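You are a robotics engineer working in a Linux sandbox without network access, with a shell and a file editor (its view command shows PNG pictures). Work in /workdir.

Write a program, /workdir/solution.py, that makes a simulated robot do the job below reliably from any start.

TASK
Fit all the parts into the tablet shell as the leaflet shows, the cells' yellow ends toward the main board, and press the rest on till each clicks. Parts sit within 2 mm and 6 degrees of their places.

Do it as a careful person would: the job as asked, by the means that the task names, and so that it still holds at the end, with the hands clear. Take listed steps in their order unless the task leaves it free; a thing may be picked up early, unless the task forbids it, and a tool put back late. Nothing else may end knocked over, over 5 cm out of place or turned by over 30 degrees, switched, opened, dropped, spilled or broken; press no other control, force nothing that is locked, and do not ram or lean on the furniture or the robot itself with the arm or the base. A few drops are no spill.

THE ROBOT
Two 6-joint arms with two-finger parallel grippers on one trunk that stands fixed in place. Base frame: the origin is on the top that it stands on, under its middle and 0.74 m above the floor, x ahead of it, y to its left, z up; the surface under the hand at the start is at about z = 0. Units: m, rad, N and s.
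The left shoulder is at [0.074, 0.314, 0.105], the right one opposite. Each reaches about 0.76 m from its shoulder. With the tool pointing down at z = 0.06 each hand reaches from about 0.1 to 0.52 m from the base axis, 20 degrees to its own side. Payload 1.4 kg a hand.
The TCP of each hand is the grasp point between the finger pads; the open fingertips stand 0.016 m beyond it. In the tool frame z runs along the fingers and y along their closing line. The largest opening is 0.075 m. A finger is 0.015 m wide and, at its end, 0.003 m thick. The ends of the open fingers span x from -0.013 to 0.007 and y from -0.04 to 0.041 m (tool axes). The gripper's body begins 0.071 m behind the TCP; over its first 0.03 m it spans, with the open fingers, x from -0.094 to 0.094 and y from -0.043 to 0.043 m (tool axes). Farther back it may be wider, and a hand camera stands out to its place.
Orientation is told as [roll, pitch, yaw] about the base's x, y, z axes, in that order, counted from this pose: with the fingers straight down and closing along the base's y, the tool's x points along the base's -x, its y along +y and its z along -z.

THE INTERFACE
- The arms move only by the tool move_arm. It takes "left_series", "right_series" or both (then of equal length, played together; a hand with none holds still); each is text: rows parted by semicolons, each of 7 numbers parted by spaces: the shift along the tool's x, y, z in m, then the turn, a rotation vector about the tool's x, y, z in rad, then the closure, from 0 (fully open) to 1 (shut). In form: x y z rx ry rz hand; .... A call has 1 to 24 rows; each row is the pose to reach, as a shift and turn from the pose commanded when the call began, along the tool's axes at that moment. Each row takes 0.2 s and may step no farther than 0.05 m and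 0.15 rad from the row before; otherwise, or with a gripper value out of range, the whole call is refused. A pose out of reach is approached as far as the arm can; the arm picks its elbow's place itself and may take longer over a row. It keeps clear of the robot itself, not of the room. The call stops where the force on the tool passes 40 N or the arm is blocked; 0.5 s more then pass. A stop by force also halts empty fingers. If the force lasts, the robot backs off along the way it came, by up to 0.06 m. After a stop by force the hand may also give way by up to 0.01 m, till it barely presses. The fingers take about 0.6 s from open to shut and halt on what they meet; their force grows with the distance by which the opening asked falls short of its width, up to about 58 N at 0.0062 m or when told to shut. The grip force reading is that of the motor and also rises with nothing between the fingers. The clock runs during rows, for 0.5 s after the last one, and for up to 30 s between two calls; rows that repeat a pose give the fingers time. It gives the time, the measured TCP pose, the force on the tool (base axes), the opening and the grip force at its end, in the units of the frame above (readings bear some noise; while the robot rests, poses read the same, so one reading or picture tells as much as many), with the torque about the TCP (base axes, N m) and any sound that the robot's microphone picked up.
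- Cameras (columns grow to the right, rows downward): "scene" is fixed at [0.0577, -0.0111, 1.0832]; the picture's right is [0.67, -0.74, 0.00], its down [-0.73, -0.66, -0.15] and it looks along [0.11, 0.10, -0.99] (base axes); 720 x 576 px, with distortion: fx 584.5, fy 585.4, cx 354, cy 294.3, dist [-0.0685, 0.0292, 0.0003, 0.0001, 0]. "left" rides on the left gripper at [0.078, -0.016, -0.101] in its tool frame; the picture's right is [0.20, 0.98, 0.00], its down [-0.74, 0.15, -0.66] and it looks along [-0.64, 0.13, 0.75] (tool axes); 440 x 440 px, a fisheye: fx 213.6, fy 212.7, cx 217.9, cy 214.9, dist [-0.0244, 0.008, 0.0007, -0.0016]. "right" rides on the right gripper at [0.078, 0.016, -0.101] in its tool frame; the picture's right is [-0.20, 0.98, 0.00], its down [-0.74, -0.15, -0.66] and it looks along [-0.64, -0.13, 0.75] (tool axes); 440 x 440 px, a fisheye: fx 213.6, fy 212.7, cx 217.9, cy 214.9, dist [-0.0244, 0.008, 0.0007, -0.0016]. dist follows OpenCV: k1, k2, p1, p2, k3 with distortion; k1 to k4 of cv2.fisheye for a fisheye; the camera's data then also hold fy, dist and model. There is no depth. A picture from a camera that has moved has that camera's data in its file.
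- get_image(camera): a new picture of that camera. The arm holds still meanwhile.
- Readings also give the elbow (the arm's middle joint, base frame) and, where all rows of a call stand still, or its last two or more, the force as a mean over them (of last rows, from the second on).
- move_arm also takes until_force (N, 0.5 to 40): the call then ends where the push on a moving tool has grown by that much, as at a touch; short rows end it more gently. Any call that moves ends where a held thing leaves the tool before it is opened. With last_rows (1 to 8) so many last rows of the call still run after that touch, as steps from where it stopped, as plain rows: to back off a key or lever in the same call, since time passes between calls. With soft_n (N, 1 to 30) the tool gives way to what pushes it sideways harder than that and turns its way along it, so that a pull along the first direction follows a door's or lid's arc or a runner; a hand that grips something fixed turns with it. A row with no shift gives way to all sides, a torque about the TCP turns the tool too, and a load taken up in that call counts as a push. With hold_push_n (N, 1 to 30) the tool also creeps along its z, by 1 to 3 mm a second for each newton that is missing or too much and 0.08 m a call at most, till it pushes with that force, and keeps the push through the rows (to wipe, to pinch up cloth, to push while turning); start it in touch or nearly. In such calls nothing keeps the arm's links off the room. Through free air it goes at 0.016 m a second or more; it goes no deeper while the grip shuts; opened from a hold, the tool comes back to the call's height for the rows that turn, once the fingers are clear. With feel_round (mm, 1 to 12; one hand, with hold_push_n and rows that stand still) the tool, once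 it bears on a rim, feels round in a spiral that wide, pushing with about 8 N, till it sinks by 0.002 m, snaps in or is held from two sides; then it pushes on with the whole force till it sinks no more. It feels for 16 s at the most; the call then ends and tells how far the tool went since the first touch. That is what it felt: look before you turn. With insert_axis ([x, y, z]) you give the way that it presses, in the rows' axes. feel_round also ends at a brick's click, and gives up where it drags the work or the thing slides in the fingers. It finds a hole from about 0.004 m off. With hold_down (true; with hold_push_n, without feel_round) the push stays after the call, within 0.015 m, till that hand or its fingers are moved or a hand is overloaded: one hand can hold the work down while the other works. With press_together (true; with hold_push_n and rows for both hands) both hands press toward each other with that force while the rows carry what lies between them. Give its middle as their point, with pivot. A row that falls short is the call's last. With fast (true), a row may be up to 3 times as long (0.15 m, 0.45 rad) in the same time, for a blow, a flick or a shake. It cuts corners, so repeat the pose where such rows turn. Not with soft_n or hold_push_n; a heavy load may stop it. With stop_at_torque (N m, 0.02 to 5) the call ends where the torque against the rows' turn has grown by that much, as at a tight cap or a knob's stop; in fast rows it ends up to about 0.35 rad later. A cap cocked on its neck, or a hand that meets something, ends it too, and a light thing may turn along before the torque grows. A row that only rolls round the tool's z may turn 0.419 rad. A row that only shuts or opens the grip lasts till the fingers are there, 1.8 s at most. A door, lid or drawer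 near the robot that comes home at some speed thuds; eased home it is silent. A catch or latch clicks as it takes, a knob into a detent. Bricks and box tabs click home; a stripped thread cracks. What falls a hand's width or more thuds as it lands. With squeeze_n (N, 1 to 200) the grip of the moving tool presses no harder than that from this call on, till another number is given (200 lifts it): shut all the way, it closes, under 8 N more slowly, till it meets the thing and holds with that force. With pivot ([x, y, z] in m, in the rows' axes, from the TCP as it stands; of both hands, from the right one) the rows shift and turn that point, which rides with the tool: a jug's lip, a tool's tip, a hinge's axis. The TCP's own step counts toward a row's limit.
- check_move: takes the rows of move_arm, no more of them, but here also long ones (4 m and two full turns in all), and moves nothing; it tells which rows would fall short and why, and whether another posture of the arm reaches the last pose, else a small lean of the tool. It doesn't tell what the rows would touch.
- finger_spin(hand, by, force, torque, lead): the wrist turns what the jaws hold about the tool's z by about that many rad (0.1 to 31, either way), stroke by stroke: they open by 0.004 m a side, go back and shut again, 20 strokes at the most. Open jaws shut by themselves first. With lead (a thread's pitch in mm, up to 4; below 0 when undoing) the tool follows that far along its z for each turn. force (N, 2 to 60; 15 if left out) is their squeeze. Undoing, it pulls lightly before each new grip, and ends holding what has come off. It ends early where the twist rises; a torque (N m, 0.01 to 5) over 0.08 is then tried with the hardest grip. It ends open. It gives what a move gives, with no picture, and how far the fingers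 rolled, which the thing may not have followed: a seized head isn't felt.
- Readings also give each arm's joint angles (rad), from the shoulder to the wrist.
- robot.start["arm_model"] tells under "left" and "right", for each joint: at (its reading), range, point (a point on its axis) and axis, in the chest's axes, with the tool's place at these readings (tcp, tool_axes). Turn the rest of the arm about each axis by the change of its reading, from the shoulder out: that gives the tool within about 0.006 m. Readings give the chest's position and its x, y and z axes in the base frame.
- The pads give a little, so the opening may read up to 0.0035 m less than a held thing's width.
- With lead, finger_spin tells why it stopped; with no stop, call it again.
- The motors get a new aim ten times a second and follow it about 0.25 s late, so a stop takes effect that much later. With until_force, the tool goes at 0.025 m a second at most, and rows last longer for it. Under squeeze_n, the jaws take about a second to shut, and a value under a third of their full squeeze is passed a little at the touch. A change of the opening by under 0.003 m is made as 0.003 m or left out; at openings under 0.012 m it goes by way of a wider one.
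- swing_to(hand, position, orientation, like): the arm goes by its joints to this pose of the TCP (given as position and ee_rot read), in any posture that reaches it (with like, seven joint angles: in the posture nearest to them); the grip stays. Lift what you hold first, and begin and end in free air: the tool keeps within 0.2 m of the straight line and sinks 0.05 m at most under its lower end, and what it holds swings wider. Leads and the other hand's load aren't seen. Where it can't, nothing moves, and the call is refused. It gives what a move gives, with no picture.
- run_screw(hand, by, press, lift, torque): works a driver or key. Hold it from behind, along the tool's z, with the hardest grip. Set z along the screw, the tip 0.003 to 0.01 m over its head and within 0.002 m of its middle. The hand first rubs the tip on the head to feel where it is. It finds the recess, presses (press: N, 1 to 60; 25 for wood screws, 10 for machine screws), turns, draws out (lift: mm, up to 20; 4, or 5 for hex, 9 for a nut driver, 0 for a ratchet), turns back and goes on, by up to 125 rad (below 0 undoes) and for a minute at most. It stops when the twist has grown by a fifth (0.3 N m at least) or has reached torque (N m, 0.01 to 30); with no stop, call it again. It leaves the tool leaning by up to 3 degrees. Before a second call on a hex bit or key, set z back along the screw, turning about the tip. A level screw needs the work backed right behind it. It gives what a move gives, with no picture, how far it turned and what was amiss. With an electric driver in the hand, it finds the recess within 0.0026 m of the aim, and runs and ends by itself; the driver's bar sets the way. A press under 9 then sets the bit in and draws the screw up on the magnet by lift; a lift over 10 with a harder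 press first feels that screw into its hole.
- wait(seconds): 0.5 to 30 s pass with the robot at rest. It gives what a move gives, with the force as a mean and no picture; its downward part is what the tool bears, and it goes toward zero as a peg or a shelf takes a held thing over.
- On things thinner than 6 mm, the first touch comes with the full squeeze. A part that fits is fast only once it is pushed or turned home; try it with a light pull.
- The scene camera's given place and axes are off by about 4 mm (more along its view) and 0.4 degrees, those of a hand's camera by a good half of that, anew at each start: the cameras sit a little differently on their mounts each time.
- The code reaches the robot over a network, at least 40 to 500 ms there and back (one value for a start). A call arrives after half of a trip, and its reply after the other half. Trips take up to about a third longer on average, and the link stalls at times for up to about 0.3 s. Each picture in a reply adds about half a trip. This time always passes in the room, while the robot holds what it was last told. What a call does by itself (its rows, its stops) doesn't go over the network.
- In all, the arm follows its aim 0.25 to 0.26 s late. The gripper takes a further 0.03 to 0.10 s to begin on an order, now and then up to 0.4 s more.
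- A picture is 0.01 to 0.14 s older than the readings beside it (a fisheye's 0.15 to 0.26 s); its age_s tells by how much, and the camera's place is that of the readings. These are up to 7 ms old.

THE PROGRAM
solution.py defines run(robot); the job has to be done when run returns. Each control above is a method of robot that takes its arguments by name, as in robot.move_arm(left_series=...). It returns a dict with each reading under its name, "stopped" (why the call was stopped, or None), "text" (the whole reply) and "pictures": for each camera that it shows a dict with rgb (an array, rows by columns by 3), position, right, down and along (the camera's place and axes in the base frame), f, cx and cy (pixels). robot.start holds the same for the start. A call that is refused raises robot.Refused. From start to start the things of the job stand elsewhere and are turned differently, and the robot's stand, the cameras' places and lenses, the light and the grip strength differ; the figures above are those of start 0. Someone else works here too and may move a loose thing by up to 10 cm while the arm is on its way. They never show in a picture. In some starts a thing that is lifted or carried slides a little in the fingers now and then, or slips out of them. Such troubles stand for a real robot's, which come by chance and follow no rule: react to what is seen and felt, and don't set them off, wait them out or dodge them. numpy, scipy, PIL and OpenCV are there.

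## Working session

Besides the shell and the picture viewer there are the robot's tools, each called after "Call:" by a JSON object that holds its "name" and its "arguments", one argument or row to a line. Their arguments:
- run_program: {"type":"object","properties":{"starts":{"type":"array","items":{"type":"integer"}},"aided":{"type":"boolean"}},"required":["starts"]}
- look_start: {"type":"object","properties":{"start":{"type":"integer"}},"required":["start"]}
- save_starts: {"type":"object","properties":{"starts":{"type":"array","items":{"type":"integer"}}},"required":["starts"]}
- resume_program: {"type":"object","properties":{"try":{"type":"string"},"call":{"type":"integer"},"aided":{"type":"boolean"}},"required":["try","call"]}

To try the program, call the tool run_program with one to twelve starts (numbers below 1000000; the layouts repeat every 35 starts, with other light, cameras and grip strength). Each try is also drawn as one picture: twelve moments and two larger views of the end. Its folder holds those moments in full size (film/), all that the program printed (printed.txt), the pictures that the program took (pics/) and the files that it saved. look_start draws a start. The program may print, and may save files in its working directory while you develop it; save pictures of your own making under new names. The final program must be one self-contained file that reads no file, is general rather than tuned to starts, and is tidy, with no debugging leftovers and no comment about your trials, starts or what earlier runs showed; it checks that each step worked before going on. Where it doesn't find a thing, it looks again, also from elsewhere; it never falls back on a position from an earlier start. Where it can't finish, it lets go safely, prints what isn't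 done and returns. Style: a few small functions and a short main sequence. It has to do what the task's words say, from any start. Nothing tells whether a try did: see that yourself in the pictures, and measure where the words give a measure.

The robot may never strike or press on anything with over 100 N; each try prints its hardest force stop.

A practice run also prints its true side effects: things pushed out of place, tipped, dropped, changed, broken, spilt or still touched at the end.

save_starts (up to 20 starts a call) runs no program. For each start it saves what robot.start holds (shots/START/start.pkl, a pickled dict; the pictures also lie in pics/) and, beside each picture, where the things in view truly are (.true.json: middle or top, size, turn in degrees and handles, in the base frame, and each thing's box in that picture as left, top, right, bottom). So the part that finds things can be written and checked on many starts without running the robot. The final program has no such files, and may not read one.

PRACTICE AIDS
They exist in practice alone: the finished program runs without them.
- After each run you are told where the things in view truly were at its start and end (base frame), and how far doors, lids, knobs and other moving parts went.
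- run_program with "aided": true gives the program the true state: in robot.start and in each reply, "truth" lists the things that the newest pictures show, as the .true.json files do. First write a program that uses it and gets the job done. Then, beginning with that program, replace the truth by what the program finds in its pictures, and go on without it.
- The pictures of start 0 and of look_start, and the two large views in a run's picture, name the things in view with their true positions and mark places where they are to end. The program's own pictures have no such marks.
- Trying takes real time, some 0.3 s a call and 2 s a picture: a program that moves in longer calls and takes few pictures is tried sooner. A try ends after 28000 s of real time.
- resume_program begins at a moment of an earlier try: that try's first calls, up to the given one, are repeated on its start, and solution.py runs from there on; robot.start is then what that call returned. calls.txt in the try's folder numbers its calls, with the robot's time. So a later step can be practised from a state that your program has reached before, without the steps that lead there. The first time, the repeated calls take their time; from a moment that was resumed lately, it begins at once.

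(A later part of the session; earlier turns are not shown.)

```bash
cd /workdir; ls; wc -l src/* exp/* dev/*.py; cat src/p1_geometry.py src/p2_shapes.py
```

```text
build.py
dev
exp
pics
runs
shots
solution.py
src
start0
tab.py
v
    90 src/p1_geometry.py
    62 src/p2_shapes.py
    62 src/p3_belief.py
   241 src/p4_vision.py
   161 src/p5_arm.py
    14 exp/common.py
    21 exp/e1.py
    15 exp/e2.py
    19 exp/e3.py
     6 exp/e4.py
    20 exp/e5.py
    93 exp/lab.py
    38 dev/cal.py
    52 dev/calib.py
    32 dev/cam0.py
   616 dev/core.py
    17 dev/dv.py
    42 dev/kin0.py
    58 dev/models.py
     6 dev/snaps.py
    19 dev/t1.py
    24 dev/t10.py
    18 dev/t11.py
    18 dev/t12.py
    17 dev/t13.py
    24 dev/t14.py
    53 dev/t15.py
    12 dev/t16.py
    13 dev/t16b.py
    15 dev/t17.py
    11 dev/t18.py
    23 dev/t2.py
    33 dev/t3.py
    20 dev/t4.py
    21 dev/t5.py
     9 dev/t6.py
    18 dev/t7.py
    20 dev/t8.py
    11 dev/t9.py
   300 dev/vis.py
  2344 total
import cv2
import numpy as np
from numpy.linalg import inv, norm
from scipy.spatial.transform import Rotation

MM = 1e-3


# ---------------------------------------------------------------- geometry

def frame(shift=(0, 0, 0), turn=(0, 0, 0)):
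    """4 x 4 pose from a shift and a rotation vector or matrix."""
    pose = np.eye(4)
    pose[:3, :3] = turn if np.ndim(turn) == 2 else cv2.Rodrigues(np.array(turn, float))[0]
    pose[:3, 3] = shift
    return pose


def flat(x=0, y=0, z=0, yaw=0):
    return frame((x, y, z), (0, 0, yaw))


def twist(pose):
    """Shift and rotation vector of any number of poses."""
    turn = Rotation.from_matrix(pose[..., :3, :3].reshape(-1, 3, 3)).as_rotvec()
    return np.concatenate([pose[..., :3, 3], turn.reshape(*pose.shape[:-2], 3)], -1)


def untwist(step):
    return frame(step[:3], step[3:])


def apply(pose, points):
    return np.asarray(points) @ pose[:3, :3].T + pose[:3, 3]


def unit(v):
    return v / (norm(v, axis=-1, keepdims=True) + 1e-12)


def adjoint(pose):
    matrix = np.zeros((6, 6))
    matrix[:3, :3] = matrix[3:, 3:] = pose[:3, :3]
    matrix[:3, 3:] = np.cross(pose[:3, 3], pose[:3, :3].T).T
    return matrix


def heading(pose):
    return np.arctan2(pose[1, 0], pose[0, 0])


def raised(pose, by):
    return flat(z=by) @ pose


YCC = np.array([[1 / 3, 1 / 3, 1 / 3], [.5, -.5, 0], [.25, .25, -.5]])


class Solid:
    """Convex solid between two rings of corners (mm), painted (red, green, blue, spread).

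    edges names those to look for in pictures: t(op), b(ottom), v(ertical)."""

    def __init__(self, low, high, top, side=None, edges='tbv'):
        low, high = np.array(low) * MM, np.array(high) * MM
        next_low, next_high = np.roll(low, -1, 0), np.roll(high, -1, 0)
        self.corners = np.r_[low, high]
        self.normals = np.r_[[[0, 0, 1], [0, 0, -1]], unit(np.cross(next_low - low, high - low))]
        self.offsets = (self.normals @ self.corners.T).max(1)
        side = side or (*(.6 * np.array(top[:3])), .7 * top[3] + 12)
        paint = np.array([top] + [side] * (len(low) + 1), float)
        self.paint = np.c_[paint[:, :3] @ YCC.T, paint[:, 3]]
        self.face = np.minimum(np.arange(len(paint)), 5 if len(low) == 4 else 2)
        ends = {'t': (high, next_high), 'b': (low, next_low), 'v': (low, high)}
        self.edges = np.concatenate([np.stack(ends[k], 1) for k in edges] + [np.zeros((0, 2, 3))])


def outline(width, length, radius=0):
    if not radius:
        return np.array([[1, 1], [-1, 1], [-1, -1], [1, -1]]) * (width / 2, length / 2)
    angle = (np.arange(16) + .5) * np.pi / 8
    ring = np.c_[np.cos(angle), np.sin(angle)]
    return np.sign(ring) * (width / 2 - radius, length / 2 - radius) + 1.013 * radius * ring


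def box(x, y, width, length, bottom, top, paint, side=None, radius=0, edges=None):
    ring = outline(width, length, radius) + (x, y)
    if edges is None:
        edges = 'tb' if top - bottom > 2.5 else 't'
    return Solid(np.c_[ring, [bottom] * len(ring)], np.c_[ring, [top] * len(ring)], paint, side, edges)


# ---------------------------------------------------------------- shapes (dev: parametrised)
ALU=(130,130,137,25); PATCH=(88,88,93,12); BLACK=(38,38,40,10); ORANGE=(215,105,40,20); WHITE=(180,183,183,15); STEEL=(150,148,145,60)
GOLD=(190,160,70,40); BLUE=(35,50,100,20); GREEN=(35,85,55,18); FILM=(190,110,40,20); COPPER=(170,85,40,35); YELLOW=(205,160,45,20); PAPER=(205,203,195,20); DARK=(55,54,54,12); MESH=(115,112,112,25)
RUBBER=(45,44,43,10)
D=dict(floor=18,rim=3.6,sw=244,sh=164,guide_h=2,guide_t=1.5,clear=.35,cellx=40,celly=-14,spx=99,spy=48,camx=70,camy=50,boardy=48,chy=-67,inset=1,
       clampx=128,clampy=45,clampw=12,clamph=30,clampz=2,wall=2.5,rib=1.3,bguide=3.1,plate=10,platew=275,plateh=139,
       tw=170,th=236,tz=5,ped=12,pinset=3,lcx=42,lcy=75,lsy=-15,lky=-85,tw2=170,th2=236,rbx=-22,rby=93,rhx=-25,rhy=37,rcy=-13,rcx=5,rchx=-47.5,rchy=-81,rsx=18,rlx=65.5,rly=54,
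       sp_h=6,sp_mw=14.4,sp_mh=20.5,lc_h=5,lc_H=6.5,lc_d=11.2,sc_h=4.5,sc_H=6,sc_d=8,mo_h=4.2,mo_d=5,can_h=2,hs_h=1,
       rb_w=10,rb_h=2,rb_p=8,rb_f=1.,rb_f0=.5,ch_t=1.5,ch_bx=17,ch_bw=7,ch_bh=12,ch_bz=3.5,ch_uw=9,ch_uh=7,ch_uy=-5,ch_uz=4.5,ch_cy=4,ch_cw=12,ch_ch=5,ch_cz=2.5,
       ce_h=4.5,ce_y=9,ce_wy=-20.5,ce_wh=8.4,mb_t=1.5,mb_lx=-24,mb_sx=22,mb_fy=6,mb_fz=2.5,mb_fw=1.9,mb_cx=40,mb_cy=-11.5,mb_cw=12,mb_ch=5,mb_cz=3,mb_fi=0,mb_gw=9,mb_gh=2)
FINGER=np.array([(-5.3,5.35,.3,2.75,-.8),(-16.7,5.45,.2,5.05,-13.9),(-30.1,5.7,1.1,7.5,-28.2),(-42.4,5.9,4.2,28.5,-78.8)])
def finger_shape(side):
    rings=[np.c_[outline(x1-x0,y1-y0)+((x0+x1)/2,side*(y0+y1)/2),[z]*4] for x0,x1,y0,y1,z in FINGER]
    shape=[Solid(low,high,RUBBER,RUBBER,edges) for high,low,edges in zip(rings,rings[1:],('tv','v','v'))]
    for solid in shape: solid.face[:]=0
    shape[-1].edges[:,0]=shape[-1].edges.mean(1)
    return shape
def shell_shape(D=D):
    g=type('G',(),D); z=g.floor
    S=[box(0,0,g.platew,g.plateh,0,g.plate,(55,53,53,12),edges='t'),box(0,0,g.sw,g.sh,z-2,z,ALU,radius=10,edges='')]
    for s in (-1,1):
        S+=[box(s*(g.sw-g.wall)/2,0,g.wall,g.sh-20,z-2,z+g.rim,ALU,edges='t'),box(0,s*(g.sh-g.wall)/2,g.sw-20,g.wall,z-2,z+g.rim,ALU,edges='t')]
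        S+=[box(s*g.clampx,t*g.clampy,g.clampw,g.clamph,g.plate,z+g.clampz,ORANGE,edges='t') for t in (-1,1)]
    seats=[(s*g.cellx,g.celly,55,66) for s in (-1,1)]+[(s*g.spx,t*g.spy,20,34) for s in (-1,1) for t in (-1,1)]
    seats+=[(-g.camx,g.camy,15,15),(g.camx,g.camy,11,11),(-g.spx,0,12,12),(0,g.chy,44,16),(0,g.boardy,104,32)]
    S+=[box(x,g.boardy,8,28,z,z+g.rib,ALU) for x in (-44,0,44)]
    for x,y,w,h in seats:
        S.append(box(x,y,w-2*g.inset,h-2*g.inset,z,z+.05,PATCH))
        a,b=w/2+g.clear,h/2+g.clear; t=g.guide_t; la,lb=min(7,w*.3),min(7,h*.3); top=z+(g.guide_h if w<100 else g.bguide)
        for sx in (-1,1):
            for sy in (-1,1):
                S+=[box(x+sx*(a+t-(la+t)/2),y+sy*(b+t/2),la+t,t,z,top,BLACK,BLACK,edges='t'),box(x+sx*(a+t/2),y+sy*(b-lb/2),t,lb,z,top,BLACK,BLACK,edges='t')]
    return S
SIZE=dict(speaker=(20,34),large=(15,15),small=(11,11),motor=(12,12),cell=(55,66),board=(104,32),charger=(44,16),longcan=(30,16),shortcan=(22,16),longrib=(12,108),shortrib=(12,30),spreader=(80,18))
def stands(D=D):
    g=type('G',(),D)
    return dict(trayL=[('cell',s*g.lcx,g.lcy,0) for s in (-1,1)]+[('speaker',x,g.lsy,0) for x in (-66,-22,22,66)]+[('motor',-50,g.lky,0),('large',0,g.lky,0),('small',50,g.lky,0)],
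      trayR=[('board',g.rbx,g.rby,0),('spreader',g.rhx,g.rhy,0),('longcan',g.rcx,g.rcy,0),('shortcan',g.rcx-60,g.rcy,0),('charger',g.rchx,g.rchy,180),('shortrib',g.rsx,g.rchy,0),('shortrib',g.rsx+44,g.rchy,0),('longrib',g.rlx,g.rly,0)])
def part_shape(kind,D=D,at=(0,0,0),sg=1):
    g=type('G',(),D)
    def b(x,y,w,h,z0,z1,*a,r=0,**k): return box(sg*x+at[0],sg*y+at[1],w,h,z0+at[2],z1+at[2],*a,radius=r,**k)
    def ribbon(L): return [b(0,0,g.rb_w,L-2*g.rb_p,g.rb_f0,g.rb_f,FILM)]+[b(0,s*(L-g.rb_p)/2,12,g.rb_p,0,g.rb_h,STEEL) for s in (-1,1)]
    def socket(x,y,w,h,z0,z1): return [b(x,y,w,h,z0,z1,BLACK),b(x,y,g.mb_gw,g.mb_gh,z1,z1+.05,GOLD)]
    def fence(x,w): return [b(x,g.mb_fy,w-2*g.mb_fi,16-2*g.mb_fi,g.mb_t,g.mb_fz,STEEL),b(x,g.mb_fy,w-2*g.mb_fi-2*g.mb_fw,16-2*g.mb_fi-2*g.mb_fw,g.mb_fz,g.mb_fz+.05,BLACK)]
    return dict(speaker=lambda:[b(0,0,20,34,0,g.sp_h,DARK,BLACK),b(0,0,g.sp_mw,g.sp_mh,g.sp_h,g.sp_h+.05,MESH)],
      large=lambda:[b(0,0,15,15,0,g.lc_h,STEEL),b(0,0,g.lc_d,g.lc_d,g.lc_h,g.lc_H,BLACK,BLACK,r=g.lc_d/2)],
      small=lambda:[b(0,0,11,11,0,g.sc_h,STEEL),b(0,0,g.sc_d,g.sc_d,g.sc_h,g.sc_H,BLACK,BLACK,r=g.sc_d/2)],
      motor=lambda:[b(0,0,12,12,0,g.mo_h,GOLD,r=6),b(0,0,g.mo_d,g.mo_d,g.mo_h,g.mo_h+.3,BLACK,r=g.mo_d/2)],
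      longcan=lambda:[b(0,0,30,16,0,g.can_h,STEEL)],shortcan=lambda:[b(0,0,22,16,0,g.can_h,STEEL)],spreader=lambda:[b(0,0,80,18,0,g.hs_h,COPPER)],
      longrib=lambda:ribbon(108),shortrib=lambda:ribbon(30),
      charger=lambda:[b(0,0,44,16,0,g.ch_t,BLUE),b(0,g.ch_uy,g.ch_uw,g.ch_uh,g.ch_t,g.ch_uz,STEEL)]+[b(s*g.ch_bx,0,g.ch_bw,g.ch_bh,g.ch_t,g.ch_bz,DARK) for s in (-1,1)]+socket(0,g.ch_cy,g.ch_cw,g.ch_ch,g.ch_t,g.ch_cz),
      cell=lambda:[b(0,0,55,66,0,g.ce_h,DARK),b(0,33-g.ce_y/2,55,g.ce_y,g.ce_h,g.ce_h+.05,YELLOW),b(0,g.ce_wy,55,g.ce_wh,g.ce_h,g.ce_h+.05,PAPER)],
      board=lambda:[b(0,0,104,32,0,g.mb_t,GREEN)]+fence(g.mb_lx,30)+fence(g.mb_sx,22)+sum([socket(s*g.mb_cx,g.mb_cy,g.mb_cw,g.mb_ch,g.mb_t,g.mb_cz) for s in (-1,0,1)],[]))[kind]()
def tray_shape(name,D=D,full=False):
    g=type('G',(),D); w,h=(g.tw,g.th) if name=='trayL' else (g.tw2,g.th2)
    S=[box(0,0,w,h,0,g.tz,WHITE,edges='t')]
    for k,x,y,a in stands(D)[name]:
        S.append(box(x,y,SIZE[k][0]-2*g.pinset,SIZE[k][1]-2*g.pinset,g.tz,g.ped,WHITE))
        if full and k not in ('cell','board'): S+=part_shape(k,D,(x,y,g.ped),-1 if a else 1)
    return S
```

```bash
cd /workdir; cat src/p3_belief.py src/p4_vision.py
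```

```text
# ---------------------------------------------------------------- belief

class World:
    """One Kalman filter over the poses of all bodies, each told relative to its parent."""

    def __init__(self):
        self.bodies, self.cov = [], np.zeros((0, 0))

    def jacobian(self, body, reference=None):
        """How the state moves a body, in its own axes, relative to another."""
        matrix, back = np.zeros((6, len(self.cov))), inv(body.pose())
        for sign, end in ((1, body), (-1, reference)):
            for link in end.chain() if end else []:
                matrix[:, link.slot] += sign * adjoint(back @ link.pose()) @ link.basis
        return matrix

    def shift(self, change):
        for body in self.bodies:
            if change[body.slot].any():
                body.nudge(change[body.slot])

    def save(self):
        return self.cov.copy(), [dict(vars(body)) for body in self.bodies]

    def restore(self, saved):
        self.cov = saved[0].copy()
        for body, fields in zip(self.bodies, saved[1]):
            vars(body).update(fields)


class Body:
    basis = np.eye(6)

    def __init__(self, world, parent, local, spread, solids=()):
        self.world, self.solids = world, solids
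        self.slot = slice(len(world.cov), len(world.cov) + 6)
        world.cov = np.pad(world.cov, (0, 6))
        world.bodies.append(self)
        self.put(parent, local, spread)

    def put(self, parent, local, spread):
        """Forget what was known; spread is along and about the body's axes (mm, mrad)."""
        self.parent, self.local = parent, local
        self.world.cov[self.slot] = self.world.cov[:, self.slot] = 0
        self.loosen(spread)

    def loosen(self, spread):
        self.world.cov[self.slot, self.slot] += np.diag(np.square(spread)) * MM ** 2

    def nudge(self, step):
        self.local = self.local @ untwist(step)

    def pose(self):
        return self.parent.pose() @ self.local if self.parent else self.local

    def seen_from(self, other):
        return inv(other.pose()) @ self.pose()

    def chain(self):
        return (self.parent.chain() if self.parent else []) + [self]


# ---------------------------------------------------------------- fitting shapes to a picture

TAPS = np.arange(-4., 5)
SPOTS = (np.arange(-19, 19) + .5) / 3
BLUR = np.exp(-.5 * ((TAPS[:, None] - SPOTS) / .9) ** 2).astype(np.float32)
BLUR /= BLUR.sum(1, keepdims=True)
RIDGE = (BLUR[:, 1:] + BLUR[:, :-1]) / 2
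BEND = np.diff(BLUR)
STAGES = [(6, .5, (2.5, 2, 1.5, 1.2, 1, .7, .7)), (3, .25, (1, .7, .7, .5, .5)), (2, .25, (.5, .4, .4, .4))]


class View:
    """A picture in brightness and two colour differences, with its lens."""

    def __init__(self, picture, camera):
        self.picture, self.camera, self.focal = picture, camera, picture['f']
        rgb = picture['rgb'].astype(np.float32)
        self.free = np.zeros(rgb.shape[:2], np.uint8)
        self.free[2:-2, 2:-2] = 1
        if picture['model'] == 'fisheye':
            v, u = np.indices(self.free.shape)
            gripper = (v > 290) & (abs(u - picture['cx']) < 135)
            self.free[gripper | (np.hypot(u - picture['cx'], v - picture['cy']) > 219)] = 0
        if camera.gain is None:
            light = rgb[self.free > 0]
            low, high = np.percentile(light.min(1), (60, 90))
            camera.gain = np.median(light[(low <= light.min(1)) & (light.min(1) <= high)], 0) / 182
        self.ycc = (rgb / camera.gain @ YCC.T).astype(np.float32)
        soft = cv2.GaussianBlur(self.ycc, (0, 0), .7) * np.float32([1, 1.5, 1.5])
        gx, gy = cv2.Sobel(soft, -1, 1, 0) / 8, cv2.Sobel(soft, -1, 0, 1) / 8
        weight = self.free / ((gx * gx + gy * gy).sum(2) + 25)
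        self.lines = np.dstack([(gx * gx - gy * gy).sum(2) * weight, 2 * (gx * gy).sum(2) * weight])

    def project(self, points):
        lens, (x, y, z) = self.picture, np.moveaxis(points, -1, 0)
        d = lens['dist']
        if lens['model'] == 'fisheye':
            r = np.hypot(x, y) + 1e-12
            angle = np.minimum(np.arctan2(r, z), 1.7)
            q = angle * angle
            k = angle * (1 + q * (d[0] + q * (d[1] + q * (d[2] + q * d[3])))) / r
            u, v = x * k, y * k
        else:
            x, y = x / np.maximum(z, MM), y / np.maximum(z, MM)
            q = np.minimum(x * x + y * y, 1.2)
            k = 1 + q * (d[0] + q * (d[1] + q * d[4]))
            u = x * k + 2 * d[2] * x * y + d[3] * (q + 2 * x * x)
            v = y * k + 2 * d[3] * x * y + d[2] * (q + 2 * y * y)
        return np.stack([lens['f'] * u + lens['cx'], lens['fy'] * v + lens['cy']], -1).astype(np.float32)

    def sample(self, image, points, how=cv2.INTER_LINEAR):
        return cv2.remap(image, self.project(points), None, how)


class Sketch:
    """Solids as a camera sees them."""

    def __init__(self, view, bodies):
        self.view, self.bodies = view, bodies
        back = inv(view.camera.pose())
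        self.poses = [back @ body.pose() for body in bodies]
        self.solids = [(b, solid) for b, body in enumerate(bodies) for solid in body.solids]
        self.paints = np.concatenate([[ANY]] + [solid.paint for _, solid in self.solids]).astype(np.float32)
        self.solid_of = np.concatenate([[-1]] + [[k] * len(s.paint) for k, (_, s) in enumerate(self.solids)])
        self.body_of = np.array([b for b, _ in self.solids] + [-1])[self.solid_of]
        self.cones = []
        for b, solid in self.solids:
            corners = unit(apply(self.poses[b], solid.corners))
            axis = unit(corners.sum(0))
            self.cones.append((axis, np.arccos(min(1, (corners @ axis).min()))))

    def cast(self, rays, slack):
        """Face and depth that each ray meets; rays come in bundles slack px wide."""
        middle, rays, first = unit(rays[:, rays.shape[1] // 2]), rays.astype(np.float32), 1
        depth, face = np.full(rays.shape[:2], np.inf, np.float32), np.zeros(rays.shape[:2], int)
        for (b, solid), (axis, cone) in zip(self.solids, self.cones):
            near = np.flatnonzero(middle @ axis > np.cos(min(3, cone + slack / self.view.focal)))
            normals = solid.normals @ self.poses[b][:3, :3].T
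            offsets = (solid.offsets + normals @ self.poses[b][:3, 3]).astype(np.float32)[:, None, None]
            front = offsets[:, 0, 0] < 0
            if len(near) and front.any():
                along = np.tensordot(normals.astype(np.float32), rays[near], (1, 2))
                enter = offsets[front] / np.minimum(along[front], -1e-9)
                leave = (offsets[~front] / np.maximum(along[~front], 1e-9)).min(0)
                hit = enter.max(0)
                i, j = np.nonzero((hit < leave) & (hit < depth[near]))
                depth[near[i], j] = hit[i, j]
                face[near[i], j] = first + solid.face[front][enter[:, i, j].argmax(0)]
            first += len(solid.paint)
        return face, depth

    def trace(self, wanted):
        """Spread points over the wanted bodies' visible edges; false if there are none."""
        view = self.view
        lines = [apply(self.poses[b], s.edges[:None if self.bodies[b] in wanted else 0]) for b, s in self.solids]
        solid = np.repeat(np.arange(len(lines)), [len(line) for line in lines])
        lines = np.concatenate(lines)
        span = norm(unit(lines[:, 0]) - unit(lines[:, 1]), axis=1) * view.focal
        count = np.where(span < 1.5, 0, np.maximum(1, np.round(span / np.clip(span / 8, 3, 8)))).astype(int)
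        i = np.repeat(np.arange(len(lines)), count)
        share = (np.arange(len(i)) - np.repeat(np.cumsum(count) - count, count) + .5) / count[i]
        run = lines[i, 1] - lines[i, 0]
        self.points = lines[i, 0] + run * share[:, None]
        self.across, solid = unit(np.cross(self.points, run)), solid[i]
        if len(solid):
            keep = view.sample(view.free, self.rays(TAPS[[0, -1]]), cv2.INTER_NEAREST).all(1)
            self.points, self.across, solid = self.points[keep], self.across[keep], solid[keep]
        if len(solid):
            face, depth = self.cast(self.rays(np.array([-.1, .1])), 2)
            own = (self.solid_of[face] == solid[:, None]) & (abs(depth.T - norm(self.points, axis=1)).T < 2 * MM)
            keep = (face[:, 0] != face[:, 1]) & own.any(1)
            self.points, self.across, solid = self.points[keep], self.across[keep], solid[keep]
        self.owner = np.array([b for b, _ in self.solids])[solid]
        self.used, self.which = np.unique(self.owner, return_inverse=True)
        return len(solid) > 0

    def rays(self, pixels):
        return unit(self.points)[:, None] + self.across[:, None] * pixels[:, None] / self.view.focal

    def motions(self, world):
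        """How the state moves each traced body, in the camera's axes."""
        return np.concatenate([adjoint(self.poses[b]) @ world.jacobian(self.bodies[b], self.view.camera)
                               for b in self.used])

    def slopes(self, way):
        """How those motions move each point the given way in the picture (px)."""
        rows = np.zeros((len(way), len(self.used), 6))
        scale = self.view.focal / norm(self.points, axis=1)[:, None]
        rows[np.arange(len(way)), self.which] = np.c_[way, np.cross(self.points, way)] * scale
        return rows.reshape(len(way), -1)

    def expect(self):
        """Mean colours across each edge point, and the weights of brightness and of hue."""
        face, depth = self.cast(self.rays(SPOTS), 8)
        paint = self.paints[face]
        mean = BLUR @ paint[..., :3]
        faces = BLUR @ ((face[:, :, None] == face[:, None]) * paint[..., 3:] ** 2) @ BLUR.T
        self.contrast = mean.var(1).sum(-1) + np.trace(faces, 0, 1, 2) / len(TAPS) - faces.mean((1, 2))
        front = self.body_of[np.where(depth[:, 1:] < depth[:, :-1], face[:, 1:], face[:, :-1])]
        jump = (face[:, 1:] != face[:, :-1]) * (abs(np.diff(paint[..., 0])) + paint[:, 1:, 3] + paint[:, :-1, 3])
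        faces += (RIDGE * (jump * np.where(front != self.owner[:, None], 2, .1))[:, None] ** 2) @ RIDGE.T
        faces += (BEND * (SOFT * jump[:, None]) ** 2) @ BEND.T
        shade, grain = np.exp(-.5 * ((TAPS[:, None] - TAPS) / 4) ** 2), 6 * np.eye(len(TAPS))
        level, hue = mean[..., :1], mean[..., 1:]
        bright = faces + .04 * level @ level.transpose(0, 2, 1) + .01 * level.mean(1)[:, None] ** 2 * shade + grain
        tint = .1 * faces + .05 * hue @ hue.transpose(0, 2, 1) + 9 * shade + grain
        return mean, inv(bright).astype(np.float32), inv(tint).astype(np.float32)

    def compare(self, reach, step):
        """Likelihood of each edge point lying at each shift across its edge."""
        view, (mean, bright, tint) = self.view, self.expect()
        rays = self.rays(np.arange(TAPS[0] - reach, TAPS[-1] + reach + 1e-6, step))
        along = np.cross(unit(self.points), self.across)[:, None] / view.focal
        seen = sum(view.sample(view.ycc, rays + side * along, cv2.INTER_CUBIC) for side in (-.8, .8)) / 2
        self.shifts = np.arange(-reach, reach + 1e-6, step)
        seen = seen[:, np.arange(len(self.shifts))[:, None] + np.round((TAPS - TAPS[0]) / step).astype(int)]
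        miss = seen - mean[:, None]
        cost = sum(((miss[..., c] @ w) * miss[..., c]).sum(-1) for c, w in enumerate((bright, tint, tint)))
        contrast = np.minimum(seen.var(2).sum(-1), np.minimum(self.contrast / 4, CAP)[:, None])
        self.like = ((contrast + 20) / (cost + 12)) ** 6
        self.like /= self.like.max(1, keepdims=True)
        self.colours = seen[:, len(self.shifts) // 2].mean(1), mean.mean(1)

    def pull(self, shift, sigma):
        """Slope and curvature of each point's blurred log-likelihood, outliers discounted."""
        miss = (self.shifts - shift[:, None]) / sigma
        mass = self.like * np.exp(-.5 * miss * miss)
        total = mass.sum(1) + 1e-9
        inlier = total / (total + .2 * sigma / (self.shifts[1] - self.shifts[0]) * self.like.mean(1))
        mean = (mass * miss).sum(1) / total
        self.good = inlier * np.clip(1 - (mass * miss * miss).sum(1) / total + mean * mean, .1, 1)
        return inlier * mean / sigma, self.good / sigma ** 2

    def support(self, *bodies):
        """Share of the bodies' edge points that lie on a matching edge, and their number."""
        own = np.isin(self.owner, [b for b, body in enumerate(self.bodies) if body in bodies])
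        return (self.good[own] > .3).sum() / (own.sum() + 1), own.sum()


def rough_fit(world, sketch, state, tries=1200):
    """Draw poses from their uncertainty and close in on those whose edges run along the picture's."""
    view, motions, sight = sketch.view, sketch.motions(world), unit(sketch.points)
    along, pixels = np.cross(sight, sketch.across), view.project(sight)
    value, vector = np.linalg.eigh(motions @ world.cov @ motions.T)
    vector, size = vector[:, value > 1e-10], np.sqrt(value[value > 1e-10])
    steps = [view.project(sight + way / view.focal) - pixels for way in (sketch.across, along)]
    flow = sum(step[:, :, None] * (sketch.slopes(way) @ (vector * size))[:, None]
               for step, way in zip(steps, (sketch.across, along))).reshape(2 * len(sight), -1)
    angle = 2 * np.arctan2(steps[1][:, 1], steps[1][:, 0])
    want = -np.c_[np.cos(angle), np.sin(angle)].astype(np.float32)
    now = vector.T @ motions @ state / size
    mean, cov, best = now, np.eye(len(now)), now[None]
    for _ in range(8):
        spread = np.sqrt((flow @ cov * flow).sum() / len(flow))
        if spread < 1:
            break
        draws = np.r_[best[:1], RANDOM.multivariate_normal(mean, cov, tries, method='eigh')]
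        spots = ((draws - now) @ flow.T).reshape(len(draws), -1, 2).astype(np.float32) + pixels
        lines = cv2.GaussianBlur(view.lines, (0, 0), np.clip(spread / 4, 1, 5))
        score = np.einsum('hij,ij->h', cv2.remap(lines, spots, None, cv2.INTER_NEAREST), want)
        best = draws[np.argsort(-score)[:tries // 50]]
        mean, cov = best.mean(0), .15 * cov + 1.2 * np.atleast_2d(np.cov(best.T))
    return world.cov @ motions.T @ (vector / size) @ best[:5].mean(0)


def fit(world, view, bodies, wanted, rough=1, stages=STAGES):
    """Update the belief so that the wanted bodies' edges match the picture; the other bodies only hide them."""
    state = np.zeros(len(world.cov))
    for stage in [None] * rough + stages:
        sketch = Sketch(view, bodies)
        if not sketch.trace(wanted):
            world.shift(-state)
            return None
        if stage is None:
            new = rough_fit(world, sketch, state)
        else:
            sketch.compare(*stage[:2])
            motions, slopes = sketch.motions(world), sketch.slopes(sketch.across)
            gain, now, shift = world.cov @ motions.T, motions @ state, np.zeros(len(slopes))
            prior = motions @ gain
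            for sigma in stage[2]:
                slope, weight = sketch.pull(shift, sigma)
                info = TRUST * (slopes.T * weight) @ slopes
                solve = inv(np.eye(len(prior)) + info @ prior)
                answer = solve @ (TRUST * slopes.T @ (slope + weight * shift) + info @ now)
                shift = slopes @ (prior @ answer - now)
            new = gain @ answer
        world.shift(new - state)
        state = new
    world.cov -= gain @ solve @ info @ gain.T
    world.cov = (world.cov + world.cov.T) / 2
    sketch.shift = shift
    return sketch


TRUST = .3
SOFT, CAP = 2., 100
ANY = (120, 0, 0, 70)
RANDOM = np.random.default_rng(0)
```

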